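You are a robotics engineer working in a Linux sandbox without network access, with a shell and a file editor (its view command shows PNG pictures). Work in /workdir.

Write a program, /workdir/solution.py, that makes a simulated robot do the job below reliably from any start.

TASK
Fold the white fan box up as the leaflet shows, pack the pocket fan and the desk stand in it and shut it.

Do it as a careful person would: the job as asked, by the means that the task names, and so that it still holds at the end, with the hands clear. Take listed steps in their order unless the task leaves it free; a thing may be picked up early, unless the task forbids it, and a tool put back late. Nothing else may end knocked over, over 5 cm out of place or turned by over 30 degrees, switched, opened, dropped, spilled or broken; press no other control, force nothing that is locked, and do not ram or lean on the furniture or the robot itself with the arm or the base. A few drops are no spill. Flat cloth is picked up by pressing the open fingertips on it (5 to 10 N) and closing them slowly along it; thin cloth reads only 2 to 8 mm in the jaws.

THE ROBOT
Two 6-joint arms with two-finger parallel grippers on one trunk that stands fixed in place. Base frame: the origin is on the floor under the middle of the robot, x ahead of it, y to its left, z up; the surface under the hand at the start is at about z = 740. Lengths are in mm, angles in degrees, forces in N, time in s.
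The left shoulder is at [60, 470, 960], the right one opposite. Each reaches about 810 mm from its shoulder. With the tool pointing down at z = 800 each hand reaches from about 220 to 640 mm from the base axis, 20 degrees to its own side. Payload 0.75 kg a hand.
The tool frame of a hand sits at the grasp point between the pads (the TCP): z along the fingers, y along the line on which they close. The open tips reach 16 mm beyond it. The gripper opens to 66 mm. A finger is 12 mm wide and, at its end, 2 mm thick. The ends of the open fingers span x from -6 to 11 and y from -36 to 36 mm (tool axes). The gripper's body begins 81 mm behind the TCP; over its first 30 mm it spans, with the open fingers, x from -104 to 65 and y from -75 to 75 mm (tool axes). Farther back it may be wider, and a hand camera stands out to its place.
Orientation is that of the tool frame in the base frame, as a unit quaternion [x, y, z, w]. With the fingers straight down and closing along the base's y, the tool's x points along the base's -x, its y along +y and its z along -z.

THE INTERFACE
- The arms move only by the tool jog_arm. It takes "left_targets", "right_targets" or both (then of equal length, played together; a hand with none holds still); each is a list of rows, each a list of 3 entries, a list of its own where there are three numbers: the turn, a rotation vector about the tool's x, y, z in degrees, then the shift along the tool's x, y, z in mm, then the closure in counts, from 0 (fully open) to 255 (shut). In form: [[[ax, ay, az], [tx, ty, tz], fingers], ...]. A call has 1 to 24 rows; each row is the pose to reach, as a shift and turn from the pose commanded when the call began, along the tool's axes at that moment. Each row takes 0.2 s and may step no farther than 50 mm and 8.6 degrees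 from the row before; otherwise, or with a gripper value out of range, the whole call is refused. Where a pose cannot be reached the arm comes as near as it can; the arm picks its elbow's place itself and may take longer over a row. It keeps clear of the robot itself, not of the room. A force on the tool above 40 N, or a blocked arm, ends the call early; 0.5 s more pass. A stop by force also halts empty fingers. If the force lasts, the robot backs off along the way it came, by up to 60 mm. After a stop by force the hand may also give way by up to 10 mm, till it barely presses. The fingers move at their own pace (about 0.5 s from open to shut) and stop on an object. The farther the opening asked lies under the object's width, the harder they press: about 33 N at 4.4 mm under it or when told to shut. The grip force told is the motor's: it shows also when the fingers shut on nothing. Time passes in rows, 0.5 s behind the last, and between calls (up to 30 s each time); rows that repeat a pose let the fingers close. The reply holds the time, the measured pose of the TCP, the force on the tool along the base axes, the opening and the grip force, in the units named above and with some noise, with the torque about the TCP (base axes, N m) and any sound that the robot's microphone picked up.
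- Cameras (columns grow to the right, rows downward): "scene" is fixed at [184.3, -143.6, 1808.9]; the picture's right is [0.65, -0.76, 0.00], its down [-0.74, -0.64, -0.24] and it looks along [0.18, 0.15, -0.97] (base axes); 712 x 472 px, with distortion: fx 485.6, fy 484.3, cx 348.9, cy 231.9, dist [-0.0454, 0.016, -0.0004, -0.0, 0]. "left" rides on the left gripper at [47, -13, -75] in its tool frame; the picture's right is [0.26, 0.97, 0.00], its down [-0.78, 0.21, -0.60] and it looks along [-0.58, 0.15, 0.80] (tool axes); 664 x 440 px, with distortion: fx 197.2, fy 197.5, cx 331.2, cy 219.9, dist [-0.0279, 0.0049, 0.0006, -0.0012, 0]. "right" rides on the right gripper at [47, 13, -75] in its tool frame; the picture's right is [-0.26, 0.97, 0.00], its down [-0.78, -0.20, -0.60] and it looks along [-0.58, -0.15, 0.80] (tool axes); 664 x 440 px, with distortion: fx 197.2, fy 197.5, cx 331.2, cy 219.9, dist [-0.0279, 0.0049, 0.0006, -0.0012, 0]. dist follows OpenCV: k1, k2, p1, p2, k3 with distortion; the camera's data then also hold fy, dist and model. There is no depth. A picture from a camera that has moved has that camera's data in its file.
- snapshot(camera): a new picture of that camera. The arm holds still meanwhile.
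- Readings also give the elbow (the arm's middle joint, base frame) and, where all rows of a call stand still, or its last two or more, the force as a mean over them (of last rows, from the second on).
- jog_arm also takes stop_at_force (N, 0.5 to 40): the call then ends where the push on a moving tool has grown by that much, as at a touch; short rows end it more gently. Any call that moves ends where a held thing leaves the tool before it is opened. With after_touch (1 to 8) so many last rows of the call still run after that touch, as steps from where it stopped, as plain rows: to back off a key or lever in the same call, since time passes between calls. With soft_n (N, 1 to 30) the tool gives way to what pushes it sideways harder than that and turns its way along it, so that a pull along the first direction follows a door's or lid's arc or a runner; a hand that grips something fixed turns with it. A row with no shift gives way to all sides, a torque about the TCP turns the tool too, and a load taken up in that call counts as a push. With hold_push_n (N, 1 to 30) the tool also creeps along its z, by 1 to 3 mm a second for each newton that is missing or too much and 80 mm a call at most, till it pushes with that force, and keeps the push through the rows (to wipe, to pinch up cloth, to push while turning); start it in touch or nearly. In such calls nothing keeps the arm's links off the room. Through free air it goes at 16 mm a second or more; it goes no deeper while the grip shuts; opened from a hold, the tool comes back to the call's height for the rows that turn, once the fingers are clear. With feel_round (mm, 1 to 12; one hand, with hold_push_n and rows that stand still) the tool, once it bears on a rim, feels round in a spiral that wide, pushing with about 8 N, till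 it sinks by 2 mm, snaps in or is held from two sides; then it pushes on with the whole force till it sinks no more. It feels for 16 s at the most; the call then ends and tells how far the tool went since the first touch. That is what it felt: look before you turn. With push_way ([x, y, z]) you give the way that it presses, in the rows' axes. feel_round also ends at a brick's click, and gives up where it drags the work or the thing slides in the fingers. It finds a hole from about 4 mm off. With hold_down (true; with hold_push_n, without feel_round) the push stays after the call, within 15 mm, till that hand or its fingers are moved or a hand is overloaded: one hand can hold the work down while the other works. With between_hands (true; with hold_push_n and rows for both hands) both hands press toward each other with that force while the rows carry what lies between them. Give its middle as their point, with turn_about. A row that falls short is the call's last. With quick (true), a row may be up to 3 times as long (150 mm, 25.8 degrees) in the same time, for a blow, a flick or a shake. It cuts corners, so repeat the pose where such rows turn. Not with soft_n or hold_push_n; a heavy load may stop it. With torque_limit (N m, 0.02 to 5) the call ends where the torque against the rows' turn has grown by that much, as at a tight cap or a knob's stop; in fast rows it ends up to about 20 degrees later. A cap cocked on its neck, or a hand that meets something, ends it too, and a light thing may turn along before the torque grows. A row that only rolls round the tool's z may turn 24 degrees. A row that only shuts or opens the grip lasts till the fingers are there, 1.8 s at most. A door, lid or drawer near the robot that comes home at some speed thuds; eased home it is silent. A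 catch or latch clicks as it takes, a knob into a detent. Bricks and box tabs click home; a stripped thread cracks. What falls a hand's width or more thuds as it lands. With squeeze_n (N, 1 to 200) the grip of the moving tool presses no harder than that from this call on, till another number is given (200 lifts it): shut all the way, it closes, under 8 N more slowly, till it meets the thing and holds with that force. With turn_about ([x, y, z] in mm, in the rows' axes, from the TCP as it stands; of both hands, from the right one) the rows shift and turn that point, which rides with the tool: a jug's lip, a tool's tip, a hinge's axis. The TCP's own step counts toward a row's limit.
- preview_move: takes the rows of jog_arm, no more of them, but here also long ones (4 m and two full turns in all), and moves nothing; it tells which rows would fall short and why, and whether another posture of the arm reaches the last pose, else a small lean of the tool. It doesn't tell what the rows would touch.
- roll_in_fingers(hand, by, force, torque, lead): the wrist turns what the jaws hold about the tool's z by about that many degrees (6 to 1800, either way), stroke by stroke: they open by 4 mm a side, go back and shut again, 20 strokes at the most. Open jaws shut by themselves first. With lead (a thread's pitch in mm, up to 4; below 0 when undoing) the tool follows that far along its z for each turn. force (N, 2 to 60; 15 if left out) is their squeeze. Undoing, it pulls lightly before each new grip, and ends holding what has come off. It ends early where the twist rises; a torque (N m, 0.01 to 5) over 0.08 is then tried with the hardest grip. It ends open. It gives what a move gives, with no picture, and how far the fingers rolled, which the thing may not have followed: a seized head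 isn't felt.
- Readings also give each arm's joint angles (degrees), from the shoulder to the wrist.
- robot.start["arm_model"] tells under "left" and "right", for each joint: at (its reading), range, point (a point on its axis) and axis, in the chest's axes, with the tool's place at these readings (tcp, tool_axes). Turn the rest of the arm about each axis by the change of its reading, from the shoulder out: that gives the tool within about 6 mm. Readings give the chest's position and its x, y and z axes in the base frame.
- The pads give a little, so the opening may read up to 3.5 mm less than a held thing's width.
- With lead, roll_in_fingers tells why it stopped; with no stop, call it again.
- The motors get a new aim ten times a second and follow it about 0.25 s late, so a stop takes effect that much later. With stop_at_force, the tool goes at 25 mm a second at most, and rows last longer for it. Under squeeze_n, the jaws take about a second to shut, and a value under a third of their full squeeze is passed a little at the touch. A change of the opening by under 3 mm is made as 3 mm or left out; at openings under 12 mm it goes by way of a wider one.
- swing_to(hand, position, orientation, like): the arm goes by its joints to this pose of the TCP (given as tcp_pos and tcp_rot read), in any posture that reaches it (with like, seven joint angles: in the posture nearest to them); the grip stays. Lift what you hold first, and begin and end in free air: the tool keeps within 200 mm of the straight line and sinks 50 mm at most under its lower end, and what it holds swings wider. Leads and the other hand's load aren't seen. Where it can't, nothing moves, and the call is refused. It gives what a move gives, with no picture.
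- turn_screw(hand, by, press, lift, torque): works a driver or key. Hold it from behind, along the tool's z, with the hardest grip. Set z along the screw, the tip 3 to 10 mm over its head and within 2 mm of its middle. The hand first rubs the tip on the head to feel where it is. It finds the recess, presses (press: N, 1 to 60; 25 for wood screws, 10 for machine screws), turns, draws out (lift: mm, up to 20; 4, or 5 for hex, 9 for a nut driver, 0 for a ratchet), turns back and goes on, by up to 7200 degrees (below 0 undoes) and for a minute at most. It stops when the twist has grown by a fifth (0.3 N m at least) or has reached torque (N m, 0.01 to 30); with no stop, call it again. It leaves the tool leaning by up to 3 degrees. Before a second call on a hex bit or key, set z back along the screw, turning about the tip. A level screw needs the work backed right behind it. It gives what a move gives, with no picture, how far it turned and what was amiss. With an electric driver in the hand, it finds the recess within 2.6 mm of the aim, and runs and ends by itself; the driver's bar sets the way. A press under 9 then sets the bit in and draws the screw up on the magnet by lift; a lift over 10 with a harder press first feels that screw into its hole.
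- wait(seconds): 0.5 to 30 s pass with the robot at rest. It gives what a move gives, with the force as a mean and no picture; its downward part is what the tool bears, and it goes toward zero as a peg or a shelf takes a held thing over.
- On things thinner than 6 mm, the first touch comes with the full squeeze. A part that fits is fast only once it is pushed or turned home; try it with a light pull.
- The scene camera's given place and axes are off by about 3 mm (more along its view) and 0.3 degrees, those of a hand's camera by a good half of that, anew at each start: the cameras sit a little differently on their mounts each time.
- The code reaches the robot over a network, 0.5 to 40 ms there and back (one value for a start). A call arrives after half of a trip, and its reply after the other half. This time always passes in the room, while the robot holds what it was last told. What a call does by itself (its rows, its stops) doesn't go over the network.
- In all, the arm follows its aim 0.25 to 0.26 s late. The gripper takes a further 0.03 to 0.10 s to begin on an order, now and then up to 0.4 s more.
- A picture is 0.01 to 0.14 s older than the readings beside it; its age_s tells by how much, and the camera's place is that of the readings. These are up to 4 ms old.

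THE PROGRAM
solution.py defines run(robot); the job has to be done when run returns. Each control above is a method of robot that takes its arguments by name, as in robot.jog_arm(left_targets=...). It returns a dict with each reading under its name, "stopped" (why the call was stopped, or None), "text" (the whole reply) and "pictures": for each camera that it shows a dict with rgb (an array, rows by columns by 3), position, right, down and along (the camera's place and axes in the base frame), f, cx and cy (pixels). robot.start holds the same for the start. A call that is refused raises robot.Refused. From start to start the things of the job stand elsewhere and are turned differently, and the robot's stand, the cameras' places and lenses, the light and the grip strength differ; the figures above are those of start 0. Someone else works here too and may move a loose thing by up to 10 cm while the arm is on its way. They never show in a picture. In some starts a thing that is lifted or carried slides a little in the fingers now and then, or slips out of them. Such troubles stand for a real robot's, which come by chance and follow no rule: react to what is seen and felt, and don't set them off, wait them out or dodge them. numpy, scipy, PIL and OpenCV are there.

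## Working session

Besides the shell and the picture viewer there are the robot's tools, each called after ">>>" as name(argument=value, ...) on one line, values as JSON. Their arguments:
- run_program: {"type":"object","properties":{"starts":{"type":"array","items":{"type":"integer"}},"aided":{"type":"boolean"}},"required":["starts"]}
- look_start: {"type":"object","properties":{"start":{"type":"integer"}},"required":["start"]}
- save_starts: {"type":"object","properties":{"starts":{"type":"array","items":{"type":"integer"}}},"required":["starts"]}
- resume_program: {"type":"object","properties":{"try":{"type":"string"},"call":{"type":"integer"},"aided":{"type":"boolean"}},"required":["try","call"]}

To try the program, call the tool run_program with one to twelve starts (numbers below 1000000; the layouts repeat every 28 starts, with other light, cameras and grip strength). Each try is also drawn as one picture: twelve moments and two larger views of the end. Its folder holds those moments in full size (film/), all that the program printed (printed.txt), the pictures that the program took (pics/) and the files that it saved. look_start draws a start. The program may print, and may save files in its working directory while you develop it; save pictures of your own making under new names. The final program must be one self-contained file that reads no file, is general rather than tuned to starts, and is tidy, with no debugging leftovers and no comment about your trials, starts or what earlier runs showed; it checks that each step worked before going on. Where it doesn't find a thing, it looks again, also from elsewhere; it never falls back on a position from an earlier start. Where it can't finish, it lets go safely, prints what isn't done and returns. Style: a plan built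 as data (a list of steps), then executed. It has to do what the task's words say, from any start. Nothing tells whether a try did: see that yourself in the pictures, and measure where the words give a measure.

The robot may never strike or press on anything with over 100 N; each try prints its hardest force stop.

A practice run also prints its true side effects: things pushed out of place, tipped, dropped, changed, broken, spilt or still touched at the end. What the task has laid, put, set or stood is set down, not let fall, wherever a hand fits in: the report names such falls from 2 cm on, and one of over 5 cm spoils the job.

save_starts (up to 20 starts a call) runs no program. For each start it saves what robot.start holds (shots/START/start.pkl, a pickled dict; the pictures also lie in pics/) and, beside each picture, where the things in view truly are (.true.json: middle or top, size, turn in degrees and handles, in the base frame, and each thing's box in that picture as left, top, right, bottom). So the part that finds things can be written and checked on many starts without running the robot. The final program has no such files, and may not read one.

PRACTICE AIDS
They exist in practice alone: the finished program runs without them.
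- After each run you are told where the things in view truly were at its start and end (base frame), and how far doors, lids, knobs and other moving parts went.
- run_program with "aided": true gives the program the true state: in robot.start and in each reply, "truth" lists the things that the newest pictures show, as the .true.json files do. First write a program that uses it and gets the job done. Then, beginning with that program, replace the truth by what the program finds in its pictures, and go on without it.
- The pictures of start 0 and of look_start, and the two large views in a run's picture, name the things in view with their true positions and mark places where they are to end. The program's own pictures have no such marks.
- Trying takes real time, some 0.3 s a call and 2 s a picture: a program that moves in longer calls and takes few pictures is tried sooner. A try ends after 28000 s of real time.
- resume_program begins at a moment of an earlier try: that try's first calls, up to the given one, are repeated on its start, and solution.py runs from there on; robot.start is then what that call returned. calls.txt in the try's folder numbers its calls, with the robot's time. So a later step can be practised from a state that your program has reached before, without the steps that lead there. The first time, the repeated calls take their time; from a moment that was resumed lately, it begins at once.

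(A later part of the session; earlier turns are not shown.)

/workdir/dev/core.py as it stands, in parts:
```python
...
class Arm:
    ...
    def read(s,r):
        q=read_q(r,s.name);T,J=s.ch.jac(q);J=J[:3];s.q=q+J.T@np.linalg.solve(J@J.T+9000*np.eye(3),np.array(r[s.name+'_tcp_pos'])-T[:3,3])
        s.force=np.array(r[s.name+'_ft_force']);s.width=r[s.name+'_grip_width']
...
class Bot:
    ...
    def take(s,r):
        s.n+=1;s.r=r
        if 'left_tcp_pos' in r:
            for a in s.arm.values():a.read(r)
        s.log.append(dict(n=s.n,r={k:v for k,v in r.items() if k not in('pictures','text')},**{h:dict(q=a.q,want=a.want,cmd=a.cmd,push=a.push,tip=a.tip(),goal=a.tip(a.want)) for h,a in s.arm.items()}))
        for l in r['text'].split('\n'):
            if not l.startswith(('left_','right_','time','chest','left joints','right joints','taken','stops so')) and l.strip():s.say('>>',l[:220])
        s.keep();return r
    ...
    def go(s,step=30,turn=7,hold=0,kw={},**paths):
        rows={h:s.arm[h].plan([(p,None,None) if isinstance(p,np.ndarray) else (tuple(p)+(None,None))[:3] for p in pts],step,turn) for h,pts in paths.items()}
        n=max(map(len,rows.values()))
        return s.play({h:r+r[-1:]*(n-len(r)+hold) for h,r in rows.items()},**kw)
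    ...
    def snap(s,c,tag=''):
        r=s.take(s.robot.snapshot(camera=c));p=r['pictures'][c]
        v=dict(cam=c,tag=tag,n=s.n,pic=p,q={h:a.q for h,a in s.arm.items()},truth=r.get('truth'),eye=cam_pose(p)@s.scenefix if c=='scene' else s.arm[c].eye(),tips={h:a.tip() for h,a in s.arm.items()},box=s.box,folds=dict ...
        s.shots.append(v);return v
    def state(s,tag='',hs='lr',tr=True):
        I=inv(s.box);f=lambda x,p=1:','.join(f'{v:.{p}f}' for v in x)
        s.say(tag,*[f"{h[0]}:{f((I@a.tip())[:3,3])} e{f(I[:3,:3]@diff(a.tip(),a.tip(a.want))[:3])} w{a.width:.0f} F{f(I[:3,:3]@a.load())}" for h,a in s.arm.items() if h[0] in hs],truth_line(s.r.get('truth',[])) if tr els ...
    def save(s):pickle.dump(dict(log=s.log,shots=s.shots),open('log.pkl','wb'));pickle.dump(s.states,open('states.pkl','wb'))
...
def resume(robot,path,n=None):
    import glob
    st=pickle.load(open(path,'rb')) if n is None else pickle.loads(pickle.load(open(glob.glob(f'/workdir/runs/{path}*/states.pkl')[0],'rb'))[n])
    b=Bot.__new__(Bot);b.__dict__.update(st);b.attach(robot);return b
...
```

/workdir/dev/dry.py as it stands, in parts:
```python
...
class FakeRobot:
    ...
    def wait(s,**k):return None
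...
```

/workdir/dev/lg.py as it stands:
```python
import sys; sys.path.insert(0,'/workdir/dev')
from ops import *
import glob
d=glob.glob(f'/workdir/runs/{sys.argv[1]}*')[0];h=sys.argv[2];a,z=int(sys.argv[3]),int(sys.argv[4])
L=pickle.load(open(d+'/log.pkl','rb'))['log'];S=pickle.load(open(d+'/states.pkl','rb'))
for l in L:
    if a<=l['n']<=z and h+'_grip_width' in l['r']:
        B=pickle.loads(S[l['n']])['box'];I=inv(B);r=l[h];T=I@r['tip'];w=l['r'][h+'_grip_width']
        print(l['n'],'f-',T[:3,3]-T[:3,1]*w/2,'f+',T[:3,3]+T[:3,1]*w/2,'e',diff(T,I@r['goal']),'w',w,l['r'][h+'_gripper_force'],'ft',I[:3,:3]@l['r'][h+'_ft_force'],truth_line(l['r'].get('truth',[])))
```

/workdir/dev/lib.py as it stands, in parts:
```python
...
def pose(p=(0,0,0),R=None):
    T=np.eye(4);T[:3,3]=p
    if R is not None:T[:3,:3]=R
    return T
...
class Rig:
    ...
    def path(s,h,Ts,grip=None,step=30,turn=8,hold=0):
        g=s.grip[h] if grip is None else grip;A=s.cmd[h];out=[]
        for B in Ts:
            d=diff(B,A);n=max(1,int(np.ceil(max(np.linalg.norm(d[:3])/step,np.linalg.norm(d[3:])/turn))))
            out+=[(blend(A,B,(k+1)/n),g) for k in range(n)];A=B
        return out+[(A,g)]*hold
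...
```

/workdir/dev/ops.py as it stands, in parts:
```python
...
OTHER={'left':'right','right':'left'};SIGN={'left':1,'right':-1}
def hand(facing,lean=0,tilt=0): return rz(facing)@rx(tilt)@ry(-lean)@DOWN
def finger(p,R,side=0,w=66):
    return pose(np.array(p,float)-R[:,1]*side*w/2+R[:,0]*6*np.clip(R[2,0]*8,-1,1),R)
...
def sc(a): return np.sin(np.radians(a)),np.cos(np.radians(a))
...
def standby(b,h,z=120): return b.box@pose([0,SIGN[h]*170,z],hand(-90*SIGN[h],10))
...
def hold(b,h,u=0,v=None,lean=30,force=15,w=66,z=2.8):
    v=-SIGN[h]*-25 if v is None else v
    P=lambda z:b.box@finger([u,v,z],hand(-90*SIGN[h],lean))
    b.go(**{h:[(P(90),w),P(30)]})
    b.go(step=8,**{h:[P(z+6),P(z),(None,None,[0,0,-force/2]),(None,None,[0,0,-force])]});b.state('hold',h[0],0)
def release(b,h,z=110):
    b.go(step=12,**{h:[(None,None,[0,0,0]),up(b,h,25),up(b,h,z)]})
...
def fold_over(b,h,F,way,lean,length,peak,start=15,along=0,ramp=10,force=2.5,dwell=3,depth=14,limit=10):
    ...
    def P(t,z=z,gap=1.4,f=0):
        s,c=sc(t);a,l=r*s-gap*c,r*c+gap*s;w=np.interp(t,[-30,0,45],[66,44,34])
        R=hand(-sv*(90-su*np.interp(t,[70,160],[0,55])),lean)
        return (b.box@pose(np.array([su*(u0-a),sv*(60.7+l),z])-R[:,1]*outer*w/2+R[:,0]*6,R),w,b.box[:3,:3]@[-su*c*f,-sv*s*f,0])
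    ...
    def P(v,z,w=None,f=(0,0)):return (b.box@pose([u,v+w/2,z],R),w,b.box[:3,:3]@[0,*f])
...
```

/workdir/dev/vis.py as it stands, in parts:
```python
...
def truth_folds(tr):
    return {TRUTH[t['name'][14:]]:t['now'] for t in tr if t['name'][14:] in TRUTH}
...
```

```bash
cd /workdir; dev/o 3 -3; python3 dev/lg.py 053 right 334 362 | cut -c1-150 | grep -v "w 6[56]"
```

```text
runs/053_start21
337 down r:-139.4,-186.0,2.8 e0.7,-0.8,-0.1 w65 F-1.1,1.2,-6.8 | 435,37,741 y-1 front=90 inner=99 Fbe=85 Ffe=90 Fs=90 Nbe=87 Ns=89 rim=80
338 edge r:-138.7,-185.7,2.7 e1.3,-0.4,-0.2 w49 F2.0,1.0,-5.8 | 435,37,741 y-1
340 sq r:-138.6,-185.8,2.7 e0.2,-0.6,-0.5 w49 F-0.6,0.8,-19.8 | 436,37,741 y-1
342 held r:-135.8,-184.9,16.7 e-2.1,0.3,-1.0 w42 F5.2,0.5,-18.5 | 436,37,741 y-1 Nw=37
344 free r:-138.6,-184.1,72.0 e0.8,1.1,0.4 w66 F-0.9,-1.3,0.8 | 436,37,741 y-1 Nw=17
347 60 r:-114.8,-183.0,32.6 e-3.0,2.3,0.5 w66 F7.6,-1.3,-0.2 | 436,37,741 y-1 Nw=48
348 peak r:-58.9,-182.7,14.2 e0.2,2.5,0.9 w66 F-1.7,-4.3,0.2 | 436,37,741 y-1 Nw=172
349 held r:-58.7,-182.6,14.2 e0.4,2.7,0.9 w66 F-2.0,-4.5,0.6 | 436,37,741 y-1
350 held r:-58.7,-182.5,13.9 e0.4,2.7,0.6 w66 F-1.3,-3.4,-0.1 | 436,37,741 y-1
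351 free r:-112.0,-183.8,81.5 e-0.3,1.4,-0.8 w66 F-1.1,-3.4,3.5 | 436,37,741 y-1 Nw=99
358 down r:7.0,-252.2,2.9 e1.2,0.6,-0.0 w66 F-2.1,-1.4,-4.2 | 436,37,741 y-1
359 edge r:7.4,-254.3,2.8 e1.7,-1.6,-0.1 w48 F-1.1,4.5,-5.3 | 436,37,741 y-1
361 sq r:6.9,-258.2,3.0 e1.1,-3.8,-0.3 w41 F-1.8,2.9,-19.3 | 436,37,741 y-1
363 held r:7.2,-252.2,16.5 e1.4,-2.9,-1.1 w41 F0.8,7.0,-17.0 | 436,37,741 y-1 flap=37
365 free r:5.6,-253.1,72.2 e-0.2,2.2,0.6 w66 F0.4,-1.8,-0.8 | 436,37,741 y-1 flap=17
368 60 r:9.1,-236.9,27.9 e3.3,-12.1,-3.8 w66 F-2.2,13.1,1.8 | 436,37,741 y-1 Fw=100 lid=2 flap=34
369 peak r:13.0,-179.1,12.8 e7.2,-6.3,-0.4 w66 F-6.4,2.8,0.5 | 436,38,741 y0 lid=-0 flap=172
370 held r:13.1,-179.0,12.7 e7.3,-6.2,-0.5 w66 F-6.7,2.6,0.8 | 436,38,741 y0
371 held r:13.1,-179.0,12.7 e7.3,-6.2,-0.5 w66 F-6.7,2.6,0.8 | 436,38,741 y0
372 free r:5.3,-224.9,81.5 e-0.5,0.1,-0.2 w66 F-0.3,-0.5,0.5 | 436,38,741 y0 flap=99
379 locate 3 3 [ 3.1 -1.5  0.5] res [ 5.3 12.5  9.9] box [434.8  36.3] -0.1 | 436,38,741 y0
337 f- [-106.9 -186.2    4. ] f+ [-171.8 -185.8    1.5] e [ 0.7 -0.8 -0.1  0.   0.2 -0.3] w 64.9 0.0 ft [-5.7 -6.9 17.8] | 435,37,741 y-1
338 f- [-114.5 -185.3    3.9] f+ [-163.  -186.     1.6] e [ 1.3 -0.4 -0.2 -0.2 -0.2  0.8] w 48.6 9.6 ft [-6.1 -6.7 13.7] | 435,37,741 y-1
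339 f- [-114.4 -185.4    3.9] f+ [-162.9 -186.1    1.6] e [ 0.1 -0.6 -0.5 -0.3 -0.1  0.8] w 48.6 9.1 ft [-5.1 -3.3 23.6] | 435,37,741 y-1
340 f- [-114.3 -185.4    3.8] f+ [-162.8 -186.1    1.7] e [ 0.2 -0.6 -0.5 -0.1 -0.   0.8] w 48.6 12.2 ft [-3.9 -3.6 27. ] | 436,37,741 y-1
341 f- [-118.5 -184.7    5. ] f+ [-153.1 -185.2   28.4] e [-2.1  0.3 -1.  -0.2  0.   1. ] w 41.8 13.2 ft [-7.7 -4.9 24.5] | 436,37,741 y-1 Nw=37
342 f- [-118.5 -184.7    5. ] f+ [-153.1 -185.1   28.4] e [-2.1  0.3 -1.  -0.2  0.1  0.9] w 41.8 13.1 ft [-5.2 -2.6 26.1] | 436,37,741 y-1
343 f- [-122.9 -185.2    5.9] f+ [-160.1 -185.7   17.3] e [-4.2 -0.3  0.2 -0.4  0.   0.9] w 38.9 2.2 ft [ 1.1  2.6 -1.1] | 436,37,741 y-1 Nw=20
359 f- [   7.2 -278.3    1.7] f+ [   7.7 -230.3    3.9] e [ 1.7 -1.6 -0.1  0.1  0.1 -0.6] w 48.1 8.4 ft [-7.3 -7.7 13.1] | 436,37,741 y-1
360 f- [   7.1 -278.7    1.7] f+ [   7.3 -231.6    3.9] e [ 1.4 -0.8 -0.5  0.3 -0.2 -0.3] w 47.1 5.2 ft [ 9.2  5.  10.3] | 436,37,741 y-1
361 f- [   6.7 -278.7    2. ] f+ [   7.1 -237.7    3.9] e [ 1.1 -3.8 -0.3  0.2 -0.  -0.5] w 41.0 10.7 ft [ 5.9  2.8 11.2] | 436,37,741 y-1
362 f- [   7.  -269.1   27.7] f+ [   7.3 -235.3    5.2] e [ 1.4 -2.9 -1.1  0.4  0.7 -1.1] w 40.6 10.2 ft [-4.1 -6.5 23.9] | 436,37,741 y-1 flap=36
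```

```bash
cd /workdir
cat >> dev/ops.py <<'E'
def on_lid(back,lid,r,d):
    """(v, z) of the point r along the lid from its crease and d toward its inside; the lid's direction."""
    e=lambda a:np.array([-sc(a)[1],sc(a)[0]]);a=back+lid
    return np.array([-64.1,1.4])+52.9*e(back)+r*e(a)+d*e(a+90),e(a),e(a+90)
def raise_back(b,h,top=55,u=0,lean=20):
    R=hand(90,lean);P=lambda p,f=(0,0):(b.box@pose(np.array([u,*p])+R[:,0]*6,R),10,b.box[:3,:3]@[0,*f])
    def at(a,f=1):
        p,e,n=on_lid(a,0,117.5,13);return P(p,f*(-6*e+1.5*n*min(a/5,1)))
    b.go(**{h:[P((-250,90)),P((-250,30))]});b.go(step=6,**{h:[P((-250,14)),at(0,0),at(0,.5),at(0)]});b.state('b0',h[0])
    b.go(step=8,**{h:[at(a) for a in(5,10,20)]});b.state('b1',h[0])
    b.go(step=10,hold=10,**{h:[at(a) for a in np.arange(25,top+1,5)]});b.state('b2',h[0])
    b.go(step=12,**{h:[at(a,.5) for a in np.linspace(top,top*.5,5)]+[P(on_lid(top*.45,0,135,13)[0]),P(on_lid(top,0,160,13)[0])]});b.state('b3',h[0])
def hold_rim(b,h,u=0,lean=45,force=12):
    R=hand(-90,lean);P=lambda z:b.box@finger([u,61,z],R)
    b.go(**{h:[(P(110),50),P(75)]});b.go(step=5,**{h:[P(55.5),(None,None,[0,0,-force/2]),(None,None,[0,0,-force])]});b.state('rim',h[0])
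def shut(b,h,start,u=0,lean=20):
    R=hand(90,lean);P=lambda p,f=(0,0):(b.box@pose(np.array([u,*p])+R[:,0]*6,R),30,b.box[:3,:3]@[0,*f])
    def at(back,lid,f=2):
        if back<80:
            p,e,n=on_lid(back,0,119.6,-1.4);return P(p+[-2,-16],(f*n[0]+np.interp(back,[10,50],[3,0]),f*n[1]))
        p,e,n=on_lid(back,lid,103,-1.4);return P(p,f*n+[lid/90,0])
    p=on_lid(start,0,119.6,0)[0]
    b.go(**{h:[P(p+[-30,60]),P(p+[-30,-16])]});b.state('s0',h[0])
    b.go(step=10,**{h:[at(a,0) for a in np.arange(start,60,8)]});b.state('s1',h[0])
    b.go(step=10,**{h:[at(a,0) for a in(66,74,82,90)]});b.state('s2',h[0]);b.snap('scene')
    b.go(step=10,**{h:[at(90,a) for a in(10,20,30,40)]});b.state('s3',h[0]);b.snap('scene')
    release(b,OTHER[h],90);b.go(**{OTHER[h]:[b.box@pose([0,200,80],hand(-90,45))]})
    for a in(55,65,75,85,90):
        b.go(step=5,**{h:[at(90,a)]});b.state(f's{a}',h[0])
    b.snap('left')
    for f in(6,12,18):b.go(hold=3,**{h:[(None,None,[0,0,-f])]});b.state(f'f{f}',h[0])
    release(b,h,150);b.state('free');b.take(b.robot.wait(seconds=10));b.state('later');b.snap('left')
E
cat > solution.py <<'E'
import sys; sys.path.insert(0,'/workdir/dev')
from ops import *
def run(robot):
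    b=resume(robot,'053',379)
    try: exp(b)
    finally: b.save()
def exp(b):
    hold(b,'left',0,5,lean=20,force=18,w=40)
    raise_back(b,'right');release(b,'left');b.snap('scene')
    hold_rim(b,'left');shut(b,'right',truth_folds(b.r['truth'])['back'])
E
```

```text
(no output)
```

>>> resume_program(try="053_start21", call=379, aided=true)

```text
start 21: the program crashed; ended at 724 s after 29 calls; force stops 2, the hardest at 56 N; side effects: none; picture: runs/054_start21/film.png
truly, at the start (base frame, mm): white fan box middle [393.0, 94.0, 741.0], turned -178.0 degrees; pocket fan middle [329.0, 394.0, 751.0], turned 43.0 degrees; white fan box inside top [393.0, 93.0, 743.0], turned -178.0 degrees; desk stand middle [471.0, -259.0, 748.0], turned -125.0 degrees; white fan box inner wall middle [388.0, 244.0, 741.0], turned to -0.0 degrees (shut 90.0, open 0.0); white fan box wall top middle [389.0, 215.0, 741.0], turned to -0.0 degrees (shut 90.0, open 0.0); white fan box front wall middle [390.0, 185.0, 741.0], turned to -0.0 degrees (shut 90.0, open 0.0); white fan box left front ear middle [543.0, 189.0, 741.0], turned to -0.0 degrees (shut 90.0, open 0.0); white fan box right back ear middle [243.0, -1.0, 741.0], turned to 0.0 degrees (shut 90.0, open 0.0); white fan box right lid wing middle [258.0, -90.0, 741.0], turned to 0.0 degrees (shut 90.0, open 0.0); white fan box back wall middle [396.0, 4.0, 741.0], turned to -0.0 degrees (shut 90.0, open 0.0); white fan box right side middle [240.0, 89.0, 741.0], turned to 0.0 degrees (shut 90.0, open 0.0); white fan box lid middle [399.0, -82.0, 741.0], turned to -0.0 degrees (shut 90.0, open 0.0); white fan box left side middle [546.0, 99.0, 741.0], turned to 0.0 degrees (shut 90.0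, open 0.0); white fan box lid flap middle [402.0, -163.0, 741.0], turned to -0.0 degrees (shut 90.0, open 0.0); white fan box right front ear middle [237.0, 179.0, 741.0], turned to -0.0 degrees (shut 90.0, open 0.0)
truly, at the end (base frame, mm): white fan box middle [438.0, 36.0, 742.0], turned 179.0 degrees; pocket fan middle [329.0, 394.0, 751.0], turned 43.0 degrees; white fan box inside top [438.0, 34.0, 743.0], turned 179.0 degrees; desk stand middle [511.0, -281.0, 748.0], turned -124.0 degrees; white fan box inner wall middle [438.0, 93.0, 770.0], turned to 98.6 degrees (shut 90.0, open 0.0); white fan box front wall middle [438.0, 100.0, 768.0], turned to 89.5 degrees (shut 90.0, open 0.0); white fan box wall top middle [438.0, 97.0, 795.0], turned to 80.5 degrees (shut 90.0, open 0.0); white fan box back wall middle [437.0, -55.0, 742.0], turned to -0.1 degrees (shut 90.0, open 0.0); white fan box right back ear middle [339.0, -25.0, 769.0], turned to 86.8 degrees (shut 90.0, open 0.0); white fan box right side middle [311.0, 37.0, 768.0], turned to 88.8 degrees (shut 90.0, open 0.0); white fan box left back ear middle [534.0, -29.0, 768.0], turned to 84.6 degrees (shut 90.0, open 0.0); white fan box left side middle [564.0, 34.0, 768.0], turned to 89.9 degrees (shut 90.0, open 0.0); white fan box lid middle [436.0, -140.0, 742.0], turned to 0.1 degrees (shut 90.0, open 0.0); white fan box right lid wing middle [317.0, -142.0, 761.0], turned to 99.3 degrees (shut 90.0, open 0.0); white fan box left lid wing middle [555.0, -145.0, 761.0], turned to 99.5 degrees (shut 90.0, open 0.0); white fan box lid flap middle [435.0, -196.0, 764.0], turned to 99.2 degrees (shut 90.0, open 0.0)
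truly, parts that move: white fan box inner wall turns from 90 (shut) to 0 (open) degrees: -0 at the start, -0 to 98.7 on the way, 98.6 at the end; white fan box wall top turns from 90 (shut) to 0 (open) degrees: -0 at the start, -0 to 80.5 on the way, 80.5 at the end; white fan box front wall turns from 90 (shut) to 0 (open) degrees: -0 at the start, -0 to 90.4 on the way, 89.5 at the end; white fan box left front ear turns from 90 (shut) to 0 (open) degrees: -0 at the start, -0 to -0 on the way, -0 at the end; white fan box right back ear turns from 90 (shut) to 0 (open) degrees: 0 at the start, 0 to 86.9 on the way, 86.8 at the end; white fan box right lid wing turns from 90 (shut) to 0 (open) degrees: 0 at the start, 0 to 172 on the way, 99.3 at the end; white fan box back wall turns from 90 (shut) to 0 (open) degrees: -0 at the start, -0.1 to 0.4 on the way, -0.1 at the end; white fan box right side turns from 90 (shut) to 0 (open) degrees: 0 at the start, 0 to 88.8 on the way, 88.8 at the end
Traceback (most recent call last):
  File "solution.py", line 5, in run
    try: exp(b)
         ~~~^^^
  File "solution.py", line 10, in exp
    hold_rim(b,'left');shut(b,'right',truth_folds(b.r['truth'])['back'])
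                       ~~~~^^^^^^^^^^^^^^^^^^^^^^^^^^^^^^^^^^^^^^^^^^^^^
  File "/workdir/dev/ops.py", line 179, in shut
    release(b,h,150);b.state('free');b.take(b.robot.wait(seconds=10));b.state('later');b.snap('left')
    ~~~~~~~^^^^^^^^^
  File "/workdir/dev/ops.py", line 34, in release
    b.go(step=12,**{h:[(None,None,[0,0,0]),up(b,h,25),up(b,h,z)]})
    ~~~~^^^^^^^^^^^^^^^^^^^^^^^^^^^^^^^^^^^^^^^^^^^^^^^^^^^^^^^^^^
  File "/workdir/dev/core.py", line 83, in go
    rows={h:s.arm[h].plan([(p,None,None) if isinstance(p,np.ndarray) else (tuple(p)+(None,None))[:3] for p in pts],step,turn) for h,pts in paths.items()}
            ~~~~~~~~~~~~~^^^^^^^^^^^^^^^^^^^^^^^^^^^^^^^^^^^^^^^^^^^^^^^^^^^^^^^^^^^^^^^^^^^^^^^^^^^^^^^^^^^^^^^^^^^^^^^^^^^^
  File "/workdir/dev/core.py", line 39, in plan
    q1=s.solve(blend(A,B,k),q);dq=np.degrees(q1-q);way=np.clip(way+dq/.06,-1,1);q=q1
  File "/workdir/dev/core.py", line 20, in solve
    if e>1 or q[2]<np.radians(14) or (q<s.ch.lim[:,0]+.04).any() or (q>s.ch.lim[:,1]-.04).any():raise Unreachable(f'{s.name} {T[:3,3]} q={np.degrees(q)} e={e:.1f}')
                                                                                                ^^^^^^^^^^^^^^^^^^^^^^^^^^^^^^^^^^^^^^^^^^^^^^^^^^^^^^^^^^^^^^^^^^^^
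core.Unreachable: right [432.   71.1 868.6] q=[ 51.   67.3  12.9  12.2  85.2 -38.5] e=1.1
```

```bash
cd /workdir; dev/o 3 -6
```

```text
runs/054_start21
381 hold l:-0.3,1.5,4.2 e-0.3,2.1,-0.7 w39 F1.2,-2.4,-19.5 
383 b0 r:-0.5,-235.1,12.8 e-0.5,5.1,0.4 w10 F-0.9,1.5,2.6 | 436,37,741 y0 front=90 inner=99 Fbe=85 Fw=100 Fs=90 flap=99 Nbe=87 Nw=99 Ns=89 rim=80
384 b1 r:-2.0,-217.4,72.3 e-2.0,8.0,2.4 w10 F-1.4,-1.2,1.2 | 437,37,741 y0
385 b2 r:-3.7,-152.8,142.7 e-3.7,4.1,-3.7 w10 F-1.5,-0.3,-0.0 | 437,37,741 y0
386 b3 r:1.0,-182.6,180.8 e1.0,-1.3,-0.4 w10 F-1.3,1.0,-1.6 | 437,37,741 y0
390 rim l:-1.0,58.0,59.7 e-1.0,1.2,-0.0 w50 F0.4,-1.0,-13.8 | 437,36,741 y-1
391 >> stopped in row 9 (right hand): the force on the tool passed its limit at 56 N (the readings are from after the stop); the commanded pose is now the measured one
391 s0 r:0.4,-272.7,2.3 e0.0,0.0,0.0 w29 F0.0,0.0,0.0 | 438,36,742 y-1
392 >> stopped in row 3 (right hand): the force on the tool passed its limit at 50 N (the readings are from after the stop); the commanded pose is now the measured one
392 s1 r:1.6,-271.9,2.6 e0.0,0.0,0.0 w29 F0.0,0.0,0.0 | 438,36,742 y-1
394 s2 r:-4.7,-70.2,154.1 e-4.7,0.9,-1.1 w30 F0.8,0.1,1.4 | 438,35,742 y-1
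396 s3 r:-5.9,-4.1,128.4 e-5.9,0.5,-3.7 w30 F-1.1,-2.6,2.2 | 438,35,742 y-1
400 s55 r:-5.0,14.5,108.7 e-5.0,0.7,-3.8 w30 F0.4,-0.6,1.1 | 438,36,742 y-1
401 s65 r:-6.2,21.6,93.7 e-6.2,-1.4,-3.4 w30 F2.4,2.1,0.0 | 438,36,742 y-1
402 s75 r:-4.8,28.6,77.2 e-4.8,-0.8,-3.1 w30 F-0.9,-2.4,1.5 | 438,36,742 y-1
403 s85 r:-4.5,30.4,57.1 e-4.5,-2.4,-5.5 w30 F-1.3,-2.5,2.5 | 438,36,742 y-1
404 s90 r:-6.7,31.0,44.2 e-6.6,-2.2,-9.4 w30 F-1.8,-4.4,4.7 | 438,36,742 y-1
406 f6 r:-6.9,28.8,37.1 e-6.9,-4.5,-16.5 w30 F-3.1,-6.9,4.9 | 438,36,742 y-1
407 f12 r:-8.9,24.0,24.9 e-8.9,-9.2,-28.8 w30 F-2.3,-5.8,4.4 | 438,36,742 y-1
408 f18 r:-11.6,18.8,11.3 e-11.6,-14.5,-42.4 w30 F-2.5,-6.1,5.2 | 438,36,742 y-1
```

```bash
cd /workdir; python3 - <<'E'
s=open('dev/ops.py').read()
s=s.replace("return P(p,f*(-6*e+1.5*n*min(a/5,1)))","return P(p,f*(-12*e+1.5*n*min(a/5,1)))").replace("def shut(b,h,start,u=0,lean=20):","def shut(b,h,start,u=-20,lean=30):").replace("release(b,h,150);b.state('free')","release(b,h,90);b.go(**{h:[P((-150,170))]});b.state('free')")
open('dev/ops.py','w').write(s)
E
cat > solution.py <<'E'
import sys; sys.path.insert(0,'/workdir/dev')
from ops import *
def run(robot):
    b=resume(robot,'053',379)
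    try: exp(b)
    finally: b.save()
def exp(b):
    hold(b,'left',0,5,lean=20,force=18,w=40)
    raise_back(b,'right');release(b,'left');b.snap('scene');a=truth_folds(b.r['truth'])['back']
    if a>10:hold_rim(b,'left');shut(b,'right',a)
E
```

```text
(no output)
```

>>> resume_program(try="053_start21", call=379, aided=true)

```text
start 21: the program ran to its end; ended at 693 s after 9 calls; force stops 0; side effects: none; picture: runs/055_start21/film.png
truly, at the start (base frame, mm): white fan box middle [393.0, 94.0, 741.0], turned -178.0 degrees; pocket fan middle [329.0, 394.0, 751.0], turned 43.0 degrees; white fan box inside top [393.0, 93.0, 743.0], turned -178.0 degrees; desk stand middle [471.0, -259.0, 748.0], turned -125.0 degrees; white fan box inner wall middle [388.0, 244.0, 741.0], turned to -0.0 degrees (shut 90.0, open 0.0); white fan box wall top middle [389.0, 215.0, 741.0], turned to -0.0 degrees (shut 90.0, open 0.0); white fan box front wall middle [390.0, 185.0, 741.0], turned to -0.0 degrees (shut 90.0, open 0.0); white fan box left front ear middle [543.0, 189.0, 741.0], turned to -0.0 degrees (shut 90.0, open 0.0); white fan box right back ear middle [243.0, -1.0, 741.0], turned to 0.0 degrees (shut 90.0, open 0.0); white fan box right lid wing middle [258.0, -90.0, 741.0], turned to 0.0 degrees (shut 90.0, open 0.0); white fan box back wall middle [396.0, 4.0, 741.0], turned to -0.0 degrees (shut 90.0, open 0.0); white fan box right side middle [240.0, 89.0, 741.0], turned to 0.0 degrees (shut 90.0, open 0.0); white fan box lid middle [399.0, -82.0, 741.0], turned to -0.0 degrees (shut 90.0, open 0.0); white fan box left side middle [546.0, 99.0, 741.0], turned to 0.0 degrees (shut 90.0, open 0.0); white fan box lid flap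 middle [402.0, -163.0, 741.0], turned to -0.0 degrees (shut 90.0, open 0.0); white fan box right front ear middle [237.0, 179.0, 741.0], turned to -0.0 degrees (shut 90.0, open 0.0)
truly, at the end (base frame, mm): white fan box middle [436.0, 38.0, 742.0], turned 180.0 degrees; pocket fan middle [329.0, 394.0, 751.0], turned 43.0 degrees; white fan box inside top [436.0, 36.0, 743.0], turned 180.0 degrees; desk stand middle [511.0, -281.0, 748.0], turned -124.0 degrees; white fan box wall top middle [437.0, 99.0, 795.0], turned to 80.4 degrees (shut 90.0, open 0.0); white fan box inner wall middle [437.0, 95.0, 770.0], turned to 98.7 degrees (shut 90.0, open 0.0); white fan box front wall middle [437.0, 102.0, 768.0], turned to 89.5 degrees (shut 90.0, open 0.0); white fan box right back ear middle [338.0, -24.0, 769.0], turned to 86.9 degrees (shut 90.0, open 0.0); white fan box left back ear middle [533.0, -27.0, 768.0], turned to 84.7 degrees (shut 90.0, open 0.0); white fan box back wall middle [436.0, -53.0, 742.0], turned to -0.0 degrees (shut 90.0, open 0.0); white fan box right side middle [309.0, 39.0, 768.0], turned to 88.7 degrees (shut 90.0, open 0.0); white fan box left side middle [563.0, 37.0, 768.0], turned to 89.9 degrees (shut 90.0, open 0.0); white fan box lid flap middle [435.0, -194.0, 764.0], turned to 99.2 degrees (shut 90.0, open 0.0); white fan box lid middle [435.0, -139.0, 742.0], turned to 0.0 degrees (shut 90.0, open 0.0); white fan box right lid wing middle [316.0, -141.0, 761.0], turned to 99.3 degrees (shut 90.0, open 0.0); white fan box left lid wing middle [554.0, -143.0, 761.0], turned to 99.5 degrees (shut 90.0, open 0.0)
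truly, parts that move: white fan box inner wall turns from 90 (shut) to 0 (open) degrees: -0 at the start, -0 to 98.7 on the way, 98.7 at the end; white fan box wall top turns from 90 (shut) to 0 (open) degrees: -0 at the start, -0 to 80.4 on the way, 80.4 at the end; white fan box front wall turns from 90 (shut) to 0 (open) degrees: -0 at the start, -0 to 89.5 on the way, 89.5 at the end; white fan box left front ear turns from 90 (shut) to 0 (open) degrees: -0 at the start, -0 to -0 on the way, -0 at the end; white fan box right back ear turns from 90 (shut) to 0 (open) degrees: 0 at the start, 0 to 86.9 on the way, 86.9 at the end; white fan box right lid wing turns from 90 (shut) to 0 (open) degrees: 0 at the start, 0 to 99.3 on the way, 99.3 at the end; white fan box back wall turns from 90 (shut) to 0 (open) degrees: -0 at the start, -0 to -0 on the way, -0 at the end; white fan box right side turns from 90 (shut) to 0 (open) degrees: 0 at the start, 0 to 88.7 on the way, 88.7 at the end
```

```bash
cd /workdir; dev/o 3 -6
```

```text
runs/055_start21
381 hold l:-0.2,1.6,4.5 e-0.2,2.2,-0.4 w38 F1.3,-3.0,-20.4 
383 b0 r:0.3,-231.2,14.9 e0.3,8.9,2.5 w10 F-2.5,4.5,2.0 | 436,38,741 y0 front=90 inner=99 Fbe=85 Fw=100 Fs=90 flap=111 Nbe=87 Nw=99 Ns=89 rim=80
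384 b1 r:-4.8,-210.4,71.7 e-4.8,15.0,1.9 w10 F-2.7,-2.5,3.0 | 436,38,741 y0 flap=99
385 b2 r:-8.2,-149.9,136.8 e-8.2,7.0,-9.6 w10 F-1.6,-0.8,0.4 | 436,38,741 y0
386 b3 r:1.3,-182.0,181.3 e1.3,-0.8,0.1 w10 F-1.3,-0.2,0.3 | 436,38,741 y0
```

```bash
cd /workdir; python3 - <<'E'
s=open('dev/ops.py').read()
a=s.index('def raise_back');z=s.index('def hold_rim')
s=s[:a]+'''def raise_back(b,h,su=-1,top=45,lean=30):
    def at(a,d=20,w=None,f=0):
        p,e,n=on_lid(a,0,68+(d-20)*.55,d);R=rx(-a)@ry(-6*su)@hand(90,lean)
        return (b.box@pose([su*(121-.11*d),*p],R),w,b.box[:3,:3]@[0,*(f*n)])
    b.go(**{h:[at(0,100,28),at(0,58,28)]});b.go(step=8,**{h:[at(0,20,28)]});b.state('b0',h[0])
    b.go(hold=5,kw=dict(squeeze_n=20),**{h:[(None,0)]});b.state('b1',h[0])
    b.go(step=8,turn=4,hold=10,**{h:[at(a,f=2) for a in np.arange(5,top+1,5)]});b.state('b2',h[0])
    b.go(step=10,**{h:[at(a) for a in np.linspace(top,top*.45,4)]});b.go(hold=3,kw=dict(squeeze_n=200),**{h:[(None,28)]})
    b.go(step=15,**{h:[at(top*.45,90,28)]});b.state('b3',h[0])
'''+s[z:]
open('dev/ops.py','w').write(s)
E
sed -i "s/hold(b,'left',0,5,lean=20/hold(b,'left',30,5,lean=20/" solution.py
```

```text
(no output)
```

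>>> resume_program(try="053_start21", call=379, aided=true)

```text
start 21: the program ran to its end; ended at 741 s after 35 calls; force stops 0; side effects: none; picture: runs/056_start21/film.png
truly, at the start (base frame, mm): white fan box middle [393.0, 94.0, 741.0], turned -178.0 degrees; pocket fan middle [329.0, 394.0, 751.0], turned 43.0 degrees; white fan box inside top [393.0, 93.0, 743.0], turned -178.0 degrees; desk stand middle [471.0, -259.0, 748.0], turned -125.0 degrees; white fan box inner wall middle [388.0, 244.0, 741.0], turned to -0.0 degrees (shut 90.0, open 0.0); white fan box wall top middle [389.0, 215.0, 741.0], turned to -0.0 degrees (shut 90.0, open 0.0); white fan box front wall middle [390.0, 185.0, 741.0], turned to -0.0 degrees (shut 90.0, open 0.0); white fan box left front ear middle [543.0, 189.0, 741.0], turned to -0.0 degrees (shut 90.0, open 0.0); white fan box right back ear middle [243.0, -1.0, 741.0], turned to 0.0 degrees (shut 90.0, open 0.0); white fan box right lid wing middle [258.0, -90.0, 741.0], turned to 0.0 degrees (shut 90.0, open 0.0); white fan box back wall middle [396.0, 4.0, 741.0], turned to -0.0 degrees (shut 90.0, open 0.0); white fan box right side middle [240.0, 89.0, 741.0], turned to 0.0 degrees (shut 90.0, open 0.0); white fan box lid middle [399.0, -82.0, 741.0], turned to -0.0 degrees (shut 90.0, open 0.0); white fan box left side middle [546.0, 99.0, 741.0], turned to 0.0 degrees (shut 90.0, open 0.0); white fan box lid flap middle [402.0, -163.0, 741.0], turned to -0.0 degrees (shut 90.0, open 0.0); white fan box right front ear middle [237.0, 179.0, 741.0], turned to -0.0 degrees (shut 90.0, open 0.0)
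truly, at the end (base frame, mm): white fan box middle [441.0, 224.0, 741.0], turned 175.0 degrees; pocket fan middle [329.0, 394.0, 751.0], turned 43.0 degrees; white fan box inside top [441.0, 222.0, 743.0], turned 175.0 degrees; desk stand middle [511.0, -281.0, 748.0], turned -124.0 degrees; white fan box wall top middle [446.0, 285.0, 795.0], turned to 80.5 degrees (shut 90.0, open 0.0); white fan box inner wall middle [446.0, 281.0, 770.0], turned to 98.6 degrees (shut 90.0, open 0.0); white fan box front wall middle [447.0, 288.0, 768.0], turned to 89.5 degrees (shut 90.0, open 0.0); white fan box back wall middle [434.0, 141.0, 760.0], turned to 43.4 degrees (shut 90.0, open 0.0); white fan box right side middle [315.0, 235.0, 768.0], turned to 88.8 degrees (shut 90.0, open 0.0); white fan box right back ear middle [338.0, 171.0, 769.0], turned to 87.1 degrees (shut 90.0, open 0.0); white fan box left back ear middle [533.0, 153.0, 768.0], turned to 86.4 degrees (shut 90.0, open 0.0); white fan box left side middle [567.0, 213.0, 768.0], turned to 89.7 degrees (shut 90.0, open 0.0); white fan box lid middle [430.0, 91.0, 828.0], turned to 14.5 degrees (shut 90.0, open 0.0); white fan box lid flap middle [429.0, 80.0, 887.0], turned to 99.2 degrees (shut 90.0, open 0.0); white fan box right lid wing middle [311.0, 116.0, 841.0], turned to 94.4 degrees (shut 90.0, open 0.0); white fan box left lid wing middle [549.0, 95.0, 841.0], turned to 99.4 degrees (shut 90.0, open 0.0)
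truly, parts that move: white fan box inner wall turns from 90 (shut) to 0 (open) degrees: -0 at the start, -0 to 98.7 on the way, 98.6 at the end; white fan box wall top turns from 90 (shut) to 0 (open) degrees: -0 at the start, -0 to 80.5 on the way, 80.5 at the end; white fan box front wall turns from 90 (shut) to 0 (open) degrees: -0 at the start, -0 to 90.4 on the way, 89.5 at the end; white fan box left front ear turns from 90 (shut) to 0 (open) degrees: -0 at the start, -0 to -0 on the way, -0 at the end; white fan box right back ear turns from 90 (shut) to 0 (open) degrees: 0 at the start, 0 to 90.1 on the way, 87.1 at the end; white fan box right lid wing turns from 90 (shut) to 0 (open) degrees: 0 at the start, 0 to 99.3 on the way, 94.4 at the end; white fan box back wall turns from 90 (shut) to 0 (open) degrees: -0 at the start, -0 to 90.5 on the way, 43.4 at the end; white fan box right side turns from 90 (shut) to 0 (open) degrees: 0 at the start, 0 to 88.8 on the way, 88.8 at the end
```

```bash
cd /workdir; dev/o 3 -6
```

```text
runs/056_start21
381 hold l:30.9,0.3,4.2 e0.9,0.9,-0.7 w39 F-1.5,0.7,-17.1 
383 b0 r:-118.0,-185.2,21.5 e0.8,-0.2,0.1 w28 F-0.4,-0.0,0.4 | 437,37,741 y0 front=90 inner=99 Fbe=85 Fw=100 Fs=90 flap=99 Nbe=87 Nw=99 Ns=89 rim=80
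384 b1 r:-114.6,-184.0,21.6 e4.2,1.0,0.2 w2 F-3.9,-2.9,4.0 | 437,37,741 y-1 Nw=95
386 b2 r:-115.4,-135.0,98.7 e3.4,0.5,-2.3 w2 F-4.9,-2.7,7.0 | 437,37,741 y-1 back=43 Fbe=86 lid=3
389 b3 r:-111.6,-180.8,141.3 e-0.5,1.7,0.3 w28 F-0.1,-1.7,0.9 | 437,37,741 y-1 back=16 lid=-1
393 rim l:1.5,57.1,60.8 e1.5,0.3,1.1 w51 F0.1,-1.3,-13.0 | 437,37,741 y-1
394 s0 r:-19.1,-263.3,27.8 e0.9,2.0,-1.3 w31 F-4.6,-5.1,5.9 | 437,37,741 y-1
395 s1 r:-16.3,-170.2,128.5 e3.7,-0.5,4.4 w31 F-0.3,4.3,-3.1 | 437,37,742 y-1 back=44 lid=10
396 s2 r:-18.0,-71.8,154.9 e2.0,-1.1,0.6 w31 F-3.0,0.7,-1.0 | 437,37,743 y-1 tilt1 back=80 Fbe=89 Nbe=89
398 s3 r:-15.5,-7.5,131.6 e4.5,-3.3,0.5 w31 F-2.0,3.8,-3.3 | 437,37,742 y-1 tilt1 back=90 lid=36
402 s55 r:-21.0,15.4,110.6 e-1.0,1.1,-0.9 w31 F-0.1,0.7,-0.9 | 441,216,741 y-6 back=44 Fbe=86 lid=14 Nbe=87
403 s65 r:-21.5,23.1,95.4 e-1.5,-0.4,-0.7 w31 F1.2,2.9,-2.5 | 441,220,741 y-6
404 s75 r:-21.9,29.4,78.4 e-1.8,-0.4,-0.9 w31 F1.0,2.4,-2.6 | 441,223,741 y-5
405 s85 r:-21.8,33.3,59.8 e-1.8,0.1,-1.9 w31 F-0.1,0.4,-1.6 | 441,223,741 y-5
406 s90 r:-21.3,33.7,49.8 e-1.3,-0.0,-2.9 w31 F-1.0,-1.0,-0.5 | 441,223,741 y-5
408 f6 r:-21.5,32.3,43.9 e-1.5,-1.4,-8.8 w31 F-3.1,-5.3,0.2 | 441,223,741 y-5
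409 f12 r:-24.0,28.2,32.1 e-4.0,-5.4,-20.6 w31 F-3.5,-5.9,0.0 | 441,223,741 y-5
410 f18 r:-27.3,21.2,17.7 e-7.3,-12.5,-34.9 w31 F-2.6,-4.2,0.1 | 441,223,741 y-5
412 free l:-0.7,202.5,79.7 e-0.7,2.5,-0.3 w51 F1.8,-3.8,-2.9 r:-17.1,-153.8,168.5 e2.9,1.4,1.5 w31 F-2.7,-1.6,0.0 | 441,224,741 y-5
413 later l:-0.8,202.5,80.7 e-0.8,2.5,0.7 w51 F2.8,-4.7,-4.7 r:-18.8,-154.7,169.2 e1.2,0.5,2.2 w31 F0.0,1.2,-2.6 | 441,224,741 y-5
```

```bash
cd /workdir
python3 - <<'E'
s=open('dev/ops.py').read()
a=s.index('def hold_rim')
s=s[:a]+'''def backstop(b,h,u=0,lean=55):
    R=hand(-90,lean);P=lambda v,z:b.box@pose(np.array([u,v,z])+R[:,0]*6,R)
    b.go(**{h:[(P(85,110),66),P(85,47)]});b.go(step=5,**{h:[P(66,47)]});b.state('stop',h[0])
def shut(b,h,start,u=0,lean=30):
    R=hand(90,lean);P=lambda p,f=(0,0):(b.box@pose(np.array([u,*p])+R[:,0]*6,R),30,b.box[:3,:3]@[0,*f]);o=OTHER[h]
    def at(back,lid,f=2.5):
        if back<80:
            p,e,n=on_lid(back,0,119.6,-1.4);return P(p+[-2,-16],(f*n[0]+np.interp(back,[10,50],[3,0]),f*n[1]))
        p,e,n=on_lid(back,lid,np.interp(lid,[0,40],[103,95]),-1.4);return P(p,f*n+[1+lid/90,0])
    p=on_lid(start,0,119.6,0)[0]
    b.go(**{h:[P(p+[-30,60]),P(p+[-30,-16])]});b.state('s0',h[0])
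    b.go(step=10,**{h:[at(a,0) for a in np.arange(start,60,8)],o:[(None,None,b.box[:3,:3]@[0,-2,0])]});b.state('s1')
    b.go(step=10,**{h:[at(a,0) for a in(66,74,82,90)]});b.state('s2');b.snap('scene')
    b.go(step=10,**{h:[at(90,a) for a in(10,20,30,40)]});b.state('s3')
    for a in(55,65,75,85,90):
        b.go(step=5,**{h:[at(90,a)]});b.state(f's{a}')
        if a==65:b.snap('left')
    b.snap('left')
    for f in(6,12,18):b.go(hold=3,**{h:[(None,None,[0,0,-f])]});b.state(f'f{f}',h[0])
    release(b,h,90);b.go(**{h:[P((-150,170))]});b.state('free');b.take(b.robot.wait(seconds=10));b.state('later');b.snap('left')
'''
open('dev/ops.py','w').write(s)
E
cat > solution.py <<'E'
import sys; sys.path.insert(0,'/workdir/dev')
from ops import *
def run(robot):
    b=resume(robot,'056',389)
    try: exp(b)
    finally: b.save()
def exp(b):
    release(b,'left');backstop(b,'left');shut(b,'right',16)
E
```

```text
(no output)
```

>>> resume_program(try="056_start21", call=389, aided=true)

```text
start 21: the program ran to its end; ended at 737 s after 22 calls; force stops 0; side effects: fan box front is still touched; picture: runs/057_start21/film.png
truly, at the start (base frame, mm): white fan box middle [393.0, 94.0, 741.0], turned -178.0 degrees; pocket fan middle [329.0, 394.0, 751.0], turned 43.0 degrees; white fan box inside top [393.0, 93.0, 743.0], turned -178.0 degrees; desk stand middle [471.0, -259.0, 748.0], turned -125.0 degrees; white fan box inner wall middle [388.0, 244.0, 741.0], turned to -0.0 degrees (shut 90.0, open 0.0); white fan box wall top middle [389.0, 215.0, 741.0], turned to -0.0 degrees (shut 90.0, open 0.0); white fan box front wall middle [390.0, 185.0, 741.0], turned to -0.0 degrees (shut 90.0, open 0.0); white fan box left front ear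 middle [543.0, 189.0, 741.0], turned to -0.0 degrees (shut 90.0, open 0.0); white fan box right back ear middle [243.0, -1.0, 741.0], turned to 0.0 degrees (shut 90.0, open 0.0); white fan box right lid wing middle [258.0, -90.0, 741.0], turned to 0.0 degrees (shut 90.0, open 0.0); white fan box back wall middle [396.0, 4.0, 741.0], turned to -0.0 degrees (shut 90.0, open 0.0); white fan box right side middle [240.0, 89.0, 741.0], turned to 0.0 degrees (shut 90.0, open 0.0); white fan box lid middle [399.0, -82.0, 741.0], turned to -0.0 degrees (shut 90.0, open 0.0); white fan box left side middle [546.0, 99.0, 741.0], turned to 0.0 degrees (shut 90.0, open 0.0); white fan box lid flap middle [402.0, -163.0, 741.0], turned to -0.0 degrees (shut 90.0, open 0.0); white fan box right front ear middle [237.0, 179.0, 741.0], turned to -0.0 degrees (shut 90.0, open 0.0)
truly, at the end (base frame, mm): white fan box middle [437.0, 39.0, 743.0], turned 180.0 degrees; pocket fan middle [329.0, 394.0, 751.0], turned 43.0 degrees; white fan box inside top [437.0, 37.0, 745.0], turned 180.0 degrees; desk stand middle [511.0, -281.0, 748.0], turned -124.0 degrees; white fan box wall top middle [437.0, 98.0, 799.0], turned to 80.4 degrees (shut 90.0, open 0.0); white fan box front wall middle [437.0, 103.0, 772.0], turned to 89.5 degrees (shut 90.0, open 0.0); white fan box inner wall middle [437.0, 95.0, 773.0], turned to 98.7 degrees (shut 90.0, open 0.0); white fan box right front ear middle [339.0, 100.0, 772.0], turned to 89.6 degrees (shut 90.0, open 0.0); white fan box lid flap middle [435.0, -183.0, 802.0], turned to 99.4 degrees (shut 90.0, open 0.0); white fan box left side middle [563.0, 37.0, 770.0], turned to 89.8 degrees (shut 90.0, open 0.0); white fan box right side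 middle [309.0, 39.0, 770.0], turned to 88.7 degrees (shut 90.0, open 0.0); white fan box lid middle [435.0, -134.0, 768.0], turned to -0.1 degrees (shut 90.0, open 0.0); white fan box left back ear middle [533.0, -26.0, 768.0], turned to 85.1 degrees (shut 90.0, open 0.0); white fan box right back ear middle [338.0, -23.0, 769.0], turned to 86.8 degrees (shut 90.0, open 0.0); white fan box back wall middle [436.0, -51.0, 748.0], turned to 15.3 degrees (shut 90.0, open 0.0); white fan box right lid wing middle [315.0, -132.0, 787.0], turned to 94.4 degrees (shut 90.0, open 0.0)
truly, parts that move: white fan box inner wall turns from 90 (shut) to 0 (open) degrees: -0 at the start, -0 to 98.7 on the way, 98.7 at the end; white fan box wall top turns from 90 (shut) to 0 (open) degrees: -0 at the start, -0 to 80.4 on the way, 80.4 at the end; white fan box front wall turns from 90 (shut) to 0 (open) degrees: -0 at the start, -0 to 89.5 on the way, 89.5 at the end; white fan box left front ear turns from 90 (shut) to 0 (open) degrees: -0 at the start, -0 to -0 on the way, -0 at the end; white fan box right back ear turns from 90 (shut) to 0 (open) degrees: 0 at the start, 0 to 86.9 on the way, 86.8 at the end; white fan box right lid wing turns from 90 (shut) to 0 (open) degrees: 0 at the start, 0 to 99.3 on the way, 94.4 at the end; white fan box back wall turns from 90 (shut) to 0 (open) degrees: -0 at the start, -0 to 42.9 on the way, 15.3 at the end; white fan box right side turns from 90 (shut) to 0 (open) degrees: 0 at the start, 0 to 88.7 on the way, 88.7 at the end
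```

```bash
cd /workdir; dev/o 2 -4
```

```text
runs/057_start21
392 stop l:2.4,71.9,39.1 e2.4,2.5,-3.0 w66 F-3.1,1.2,4.4 | 436,37,741 y-1 back=16 front=90 inner=99 Fbe=85 Fw=100 Fs=90 flap=99 Nbe=87 Nw=94 Ns=89 rim=80
393 s0 r:0.0,-263.0,31.0 e0.0,2.1,1.1 w31 F2.2,-0.7,-0.1 | 436,37,741 y-1
394 s1 l:3.1,70.9,38.7 e3.1,1.4,-3.4 w66 F-4.6,0.9,5.9 r:-0.2,-166.1,127.9 e-0.2,2.8,3.3 w31 F-0.3,0.6,-0.8 | 437,39,741 y0
395 s2 l:3.4,70.6,38.8 e3.4,1.1,-3.2 w66 F-4.8,1.3,6.2 r:-3.3,-66.1,155.8 e-3.3,4.5,1.5 w31 F-1.0,-1.0,0.2 | 437,39,742 y0
397 s3 l:3.6,70.4,39.0 e3.6,0.9,-3.1 w66 F-5.1,1.5,6.2 r:-4.0,-5.1,124.2 e-4.0,4.2,-0.8 w31 F-1.1,-1.9,0.6 | 437,39,742 y0 tilt1
398 s55 l:3.4,70.4,38.8 e3.4,1.0,-3.2 w66 F-5.0,1.4,6.0 r:-2.6,10.7,105.9 e-2.6,3.0,-1.0 w31 F-2.2,-2.4,0.1 | 437,39,742 y0 tilt1
399 s65 l:3.5,70.3,38.9 e3.5,0.9,-3.2 w66 F-5.1,1.5,6.2 r:-3.2,18.3,91.9 e-3.2,2.1,-0.8 w31 F0.2,0.6,-1.2 | 437,39,742 y0 tilt1
401 s75 l:3.5,70.2,38.9 e3.5,0.8,-3.2 w66 F-5.2,1.7,6.3 r:-2.9,24.9,76.9 e-2.9,2.8,-0.4 w31 F-0.0,0.3,-1.8 | 437,39,743 y0 tilt1
402 s85 l:3.5,70.2,38.9 e3.5,0.7,-3.2 w66 F-5.2,1.8,6.4 r:-3.1,26.2,58.8 e-3.1,1.0,-2.1 w31 F0.3,0.9,-1.6 | 437,39,743 y0 tilt1
403 s90 l:3.6,70.1,38.9 e3.6,0.7,-3.2 w66 F-5.3,1.8,6.4 r:-2.7,26.8,51.1 e-2.7,1.1,-1.6 w31 F0.1,0.7,-2.0 | 437,39,743 y0 tilt1
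405 f6 r:-2.7,24.7,43.3 e-2.7,-1.0,-9.4 w31 F-2.6,-5.2,0.5 | 437,39,743 y0 tilt1
406 f12 r:-4.7,20.8,32.6 e-4.7,-4.8,-20.1 w31 F-3.2,-5.9,-0.1 | 437,39,743 y0 tilt1
407 f18 r:-8.7,15.8,18.3 e-8.7,-9.9,-34.4 w31 F-2.8,-5.6,0.0 | 437,39,743 y0 tilt1
409 free l:3.5,69.7,38.9 e3.5,0.2,-3.2 w66 F-5.5,2.4,6.7 r:3.1,-154.2,168.3 e3.1,1.0,1.3 w31 F-3.0,-1.2,-0.6 | 437,39,743 y0 tilt2
410 later l:3.4,69.4,38.6 e3.4,-0.0,-3.5 w66 F-5.5,2.6,7.0 r:1.1,-154.8,168.8 e1.1,0.4,1.8 w31 F-0.3,1.2,-2.8 | 437,39,743 y0 tilt2
```

```bash
cd /workdir; python3 - <<'E'
s=open('dev/ops.py').read()
s=s.replace("def shut(b,h,start,u=0,lean=30):","def shut(b,h,start,u=0,lean=45):")
s=s.replace("""        if back<80:
            p,e,n=on_lid(back,0,119.6,-1.4);return P(p+[-2,-16],(f*n[0]+np.interp(back,[10,50],[3,0]),f*n[1]))
        p,e,n=on_lid(back,lid,np.interp(lid,[0,40],[103,95]),-1.4)""","""        if back<58:
            p,e,n=on_lid(back,0,119.6,-1.4);return P(p+[17,-27],(np.interp(back,[10,50],[5,2.5]),1.5))
        p,e,n=on_lid(back,lid,88,-1.4)""").replace("b.go(**{h:[P(p+[-30,60]),P(p+[-30,-16])]})","b.go(**{h:[P(p+[-25,60]),P(p+[-25,-27]),P(p+[5,-27])]})").replace("np.arange(start,60,8)","np.arange(start,58,8)")
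open('dev/ops.py','w').write(s)
E
```

```text
(no output)
```

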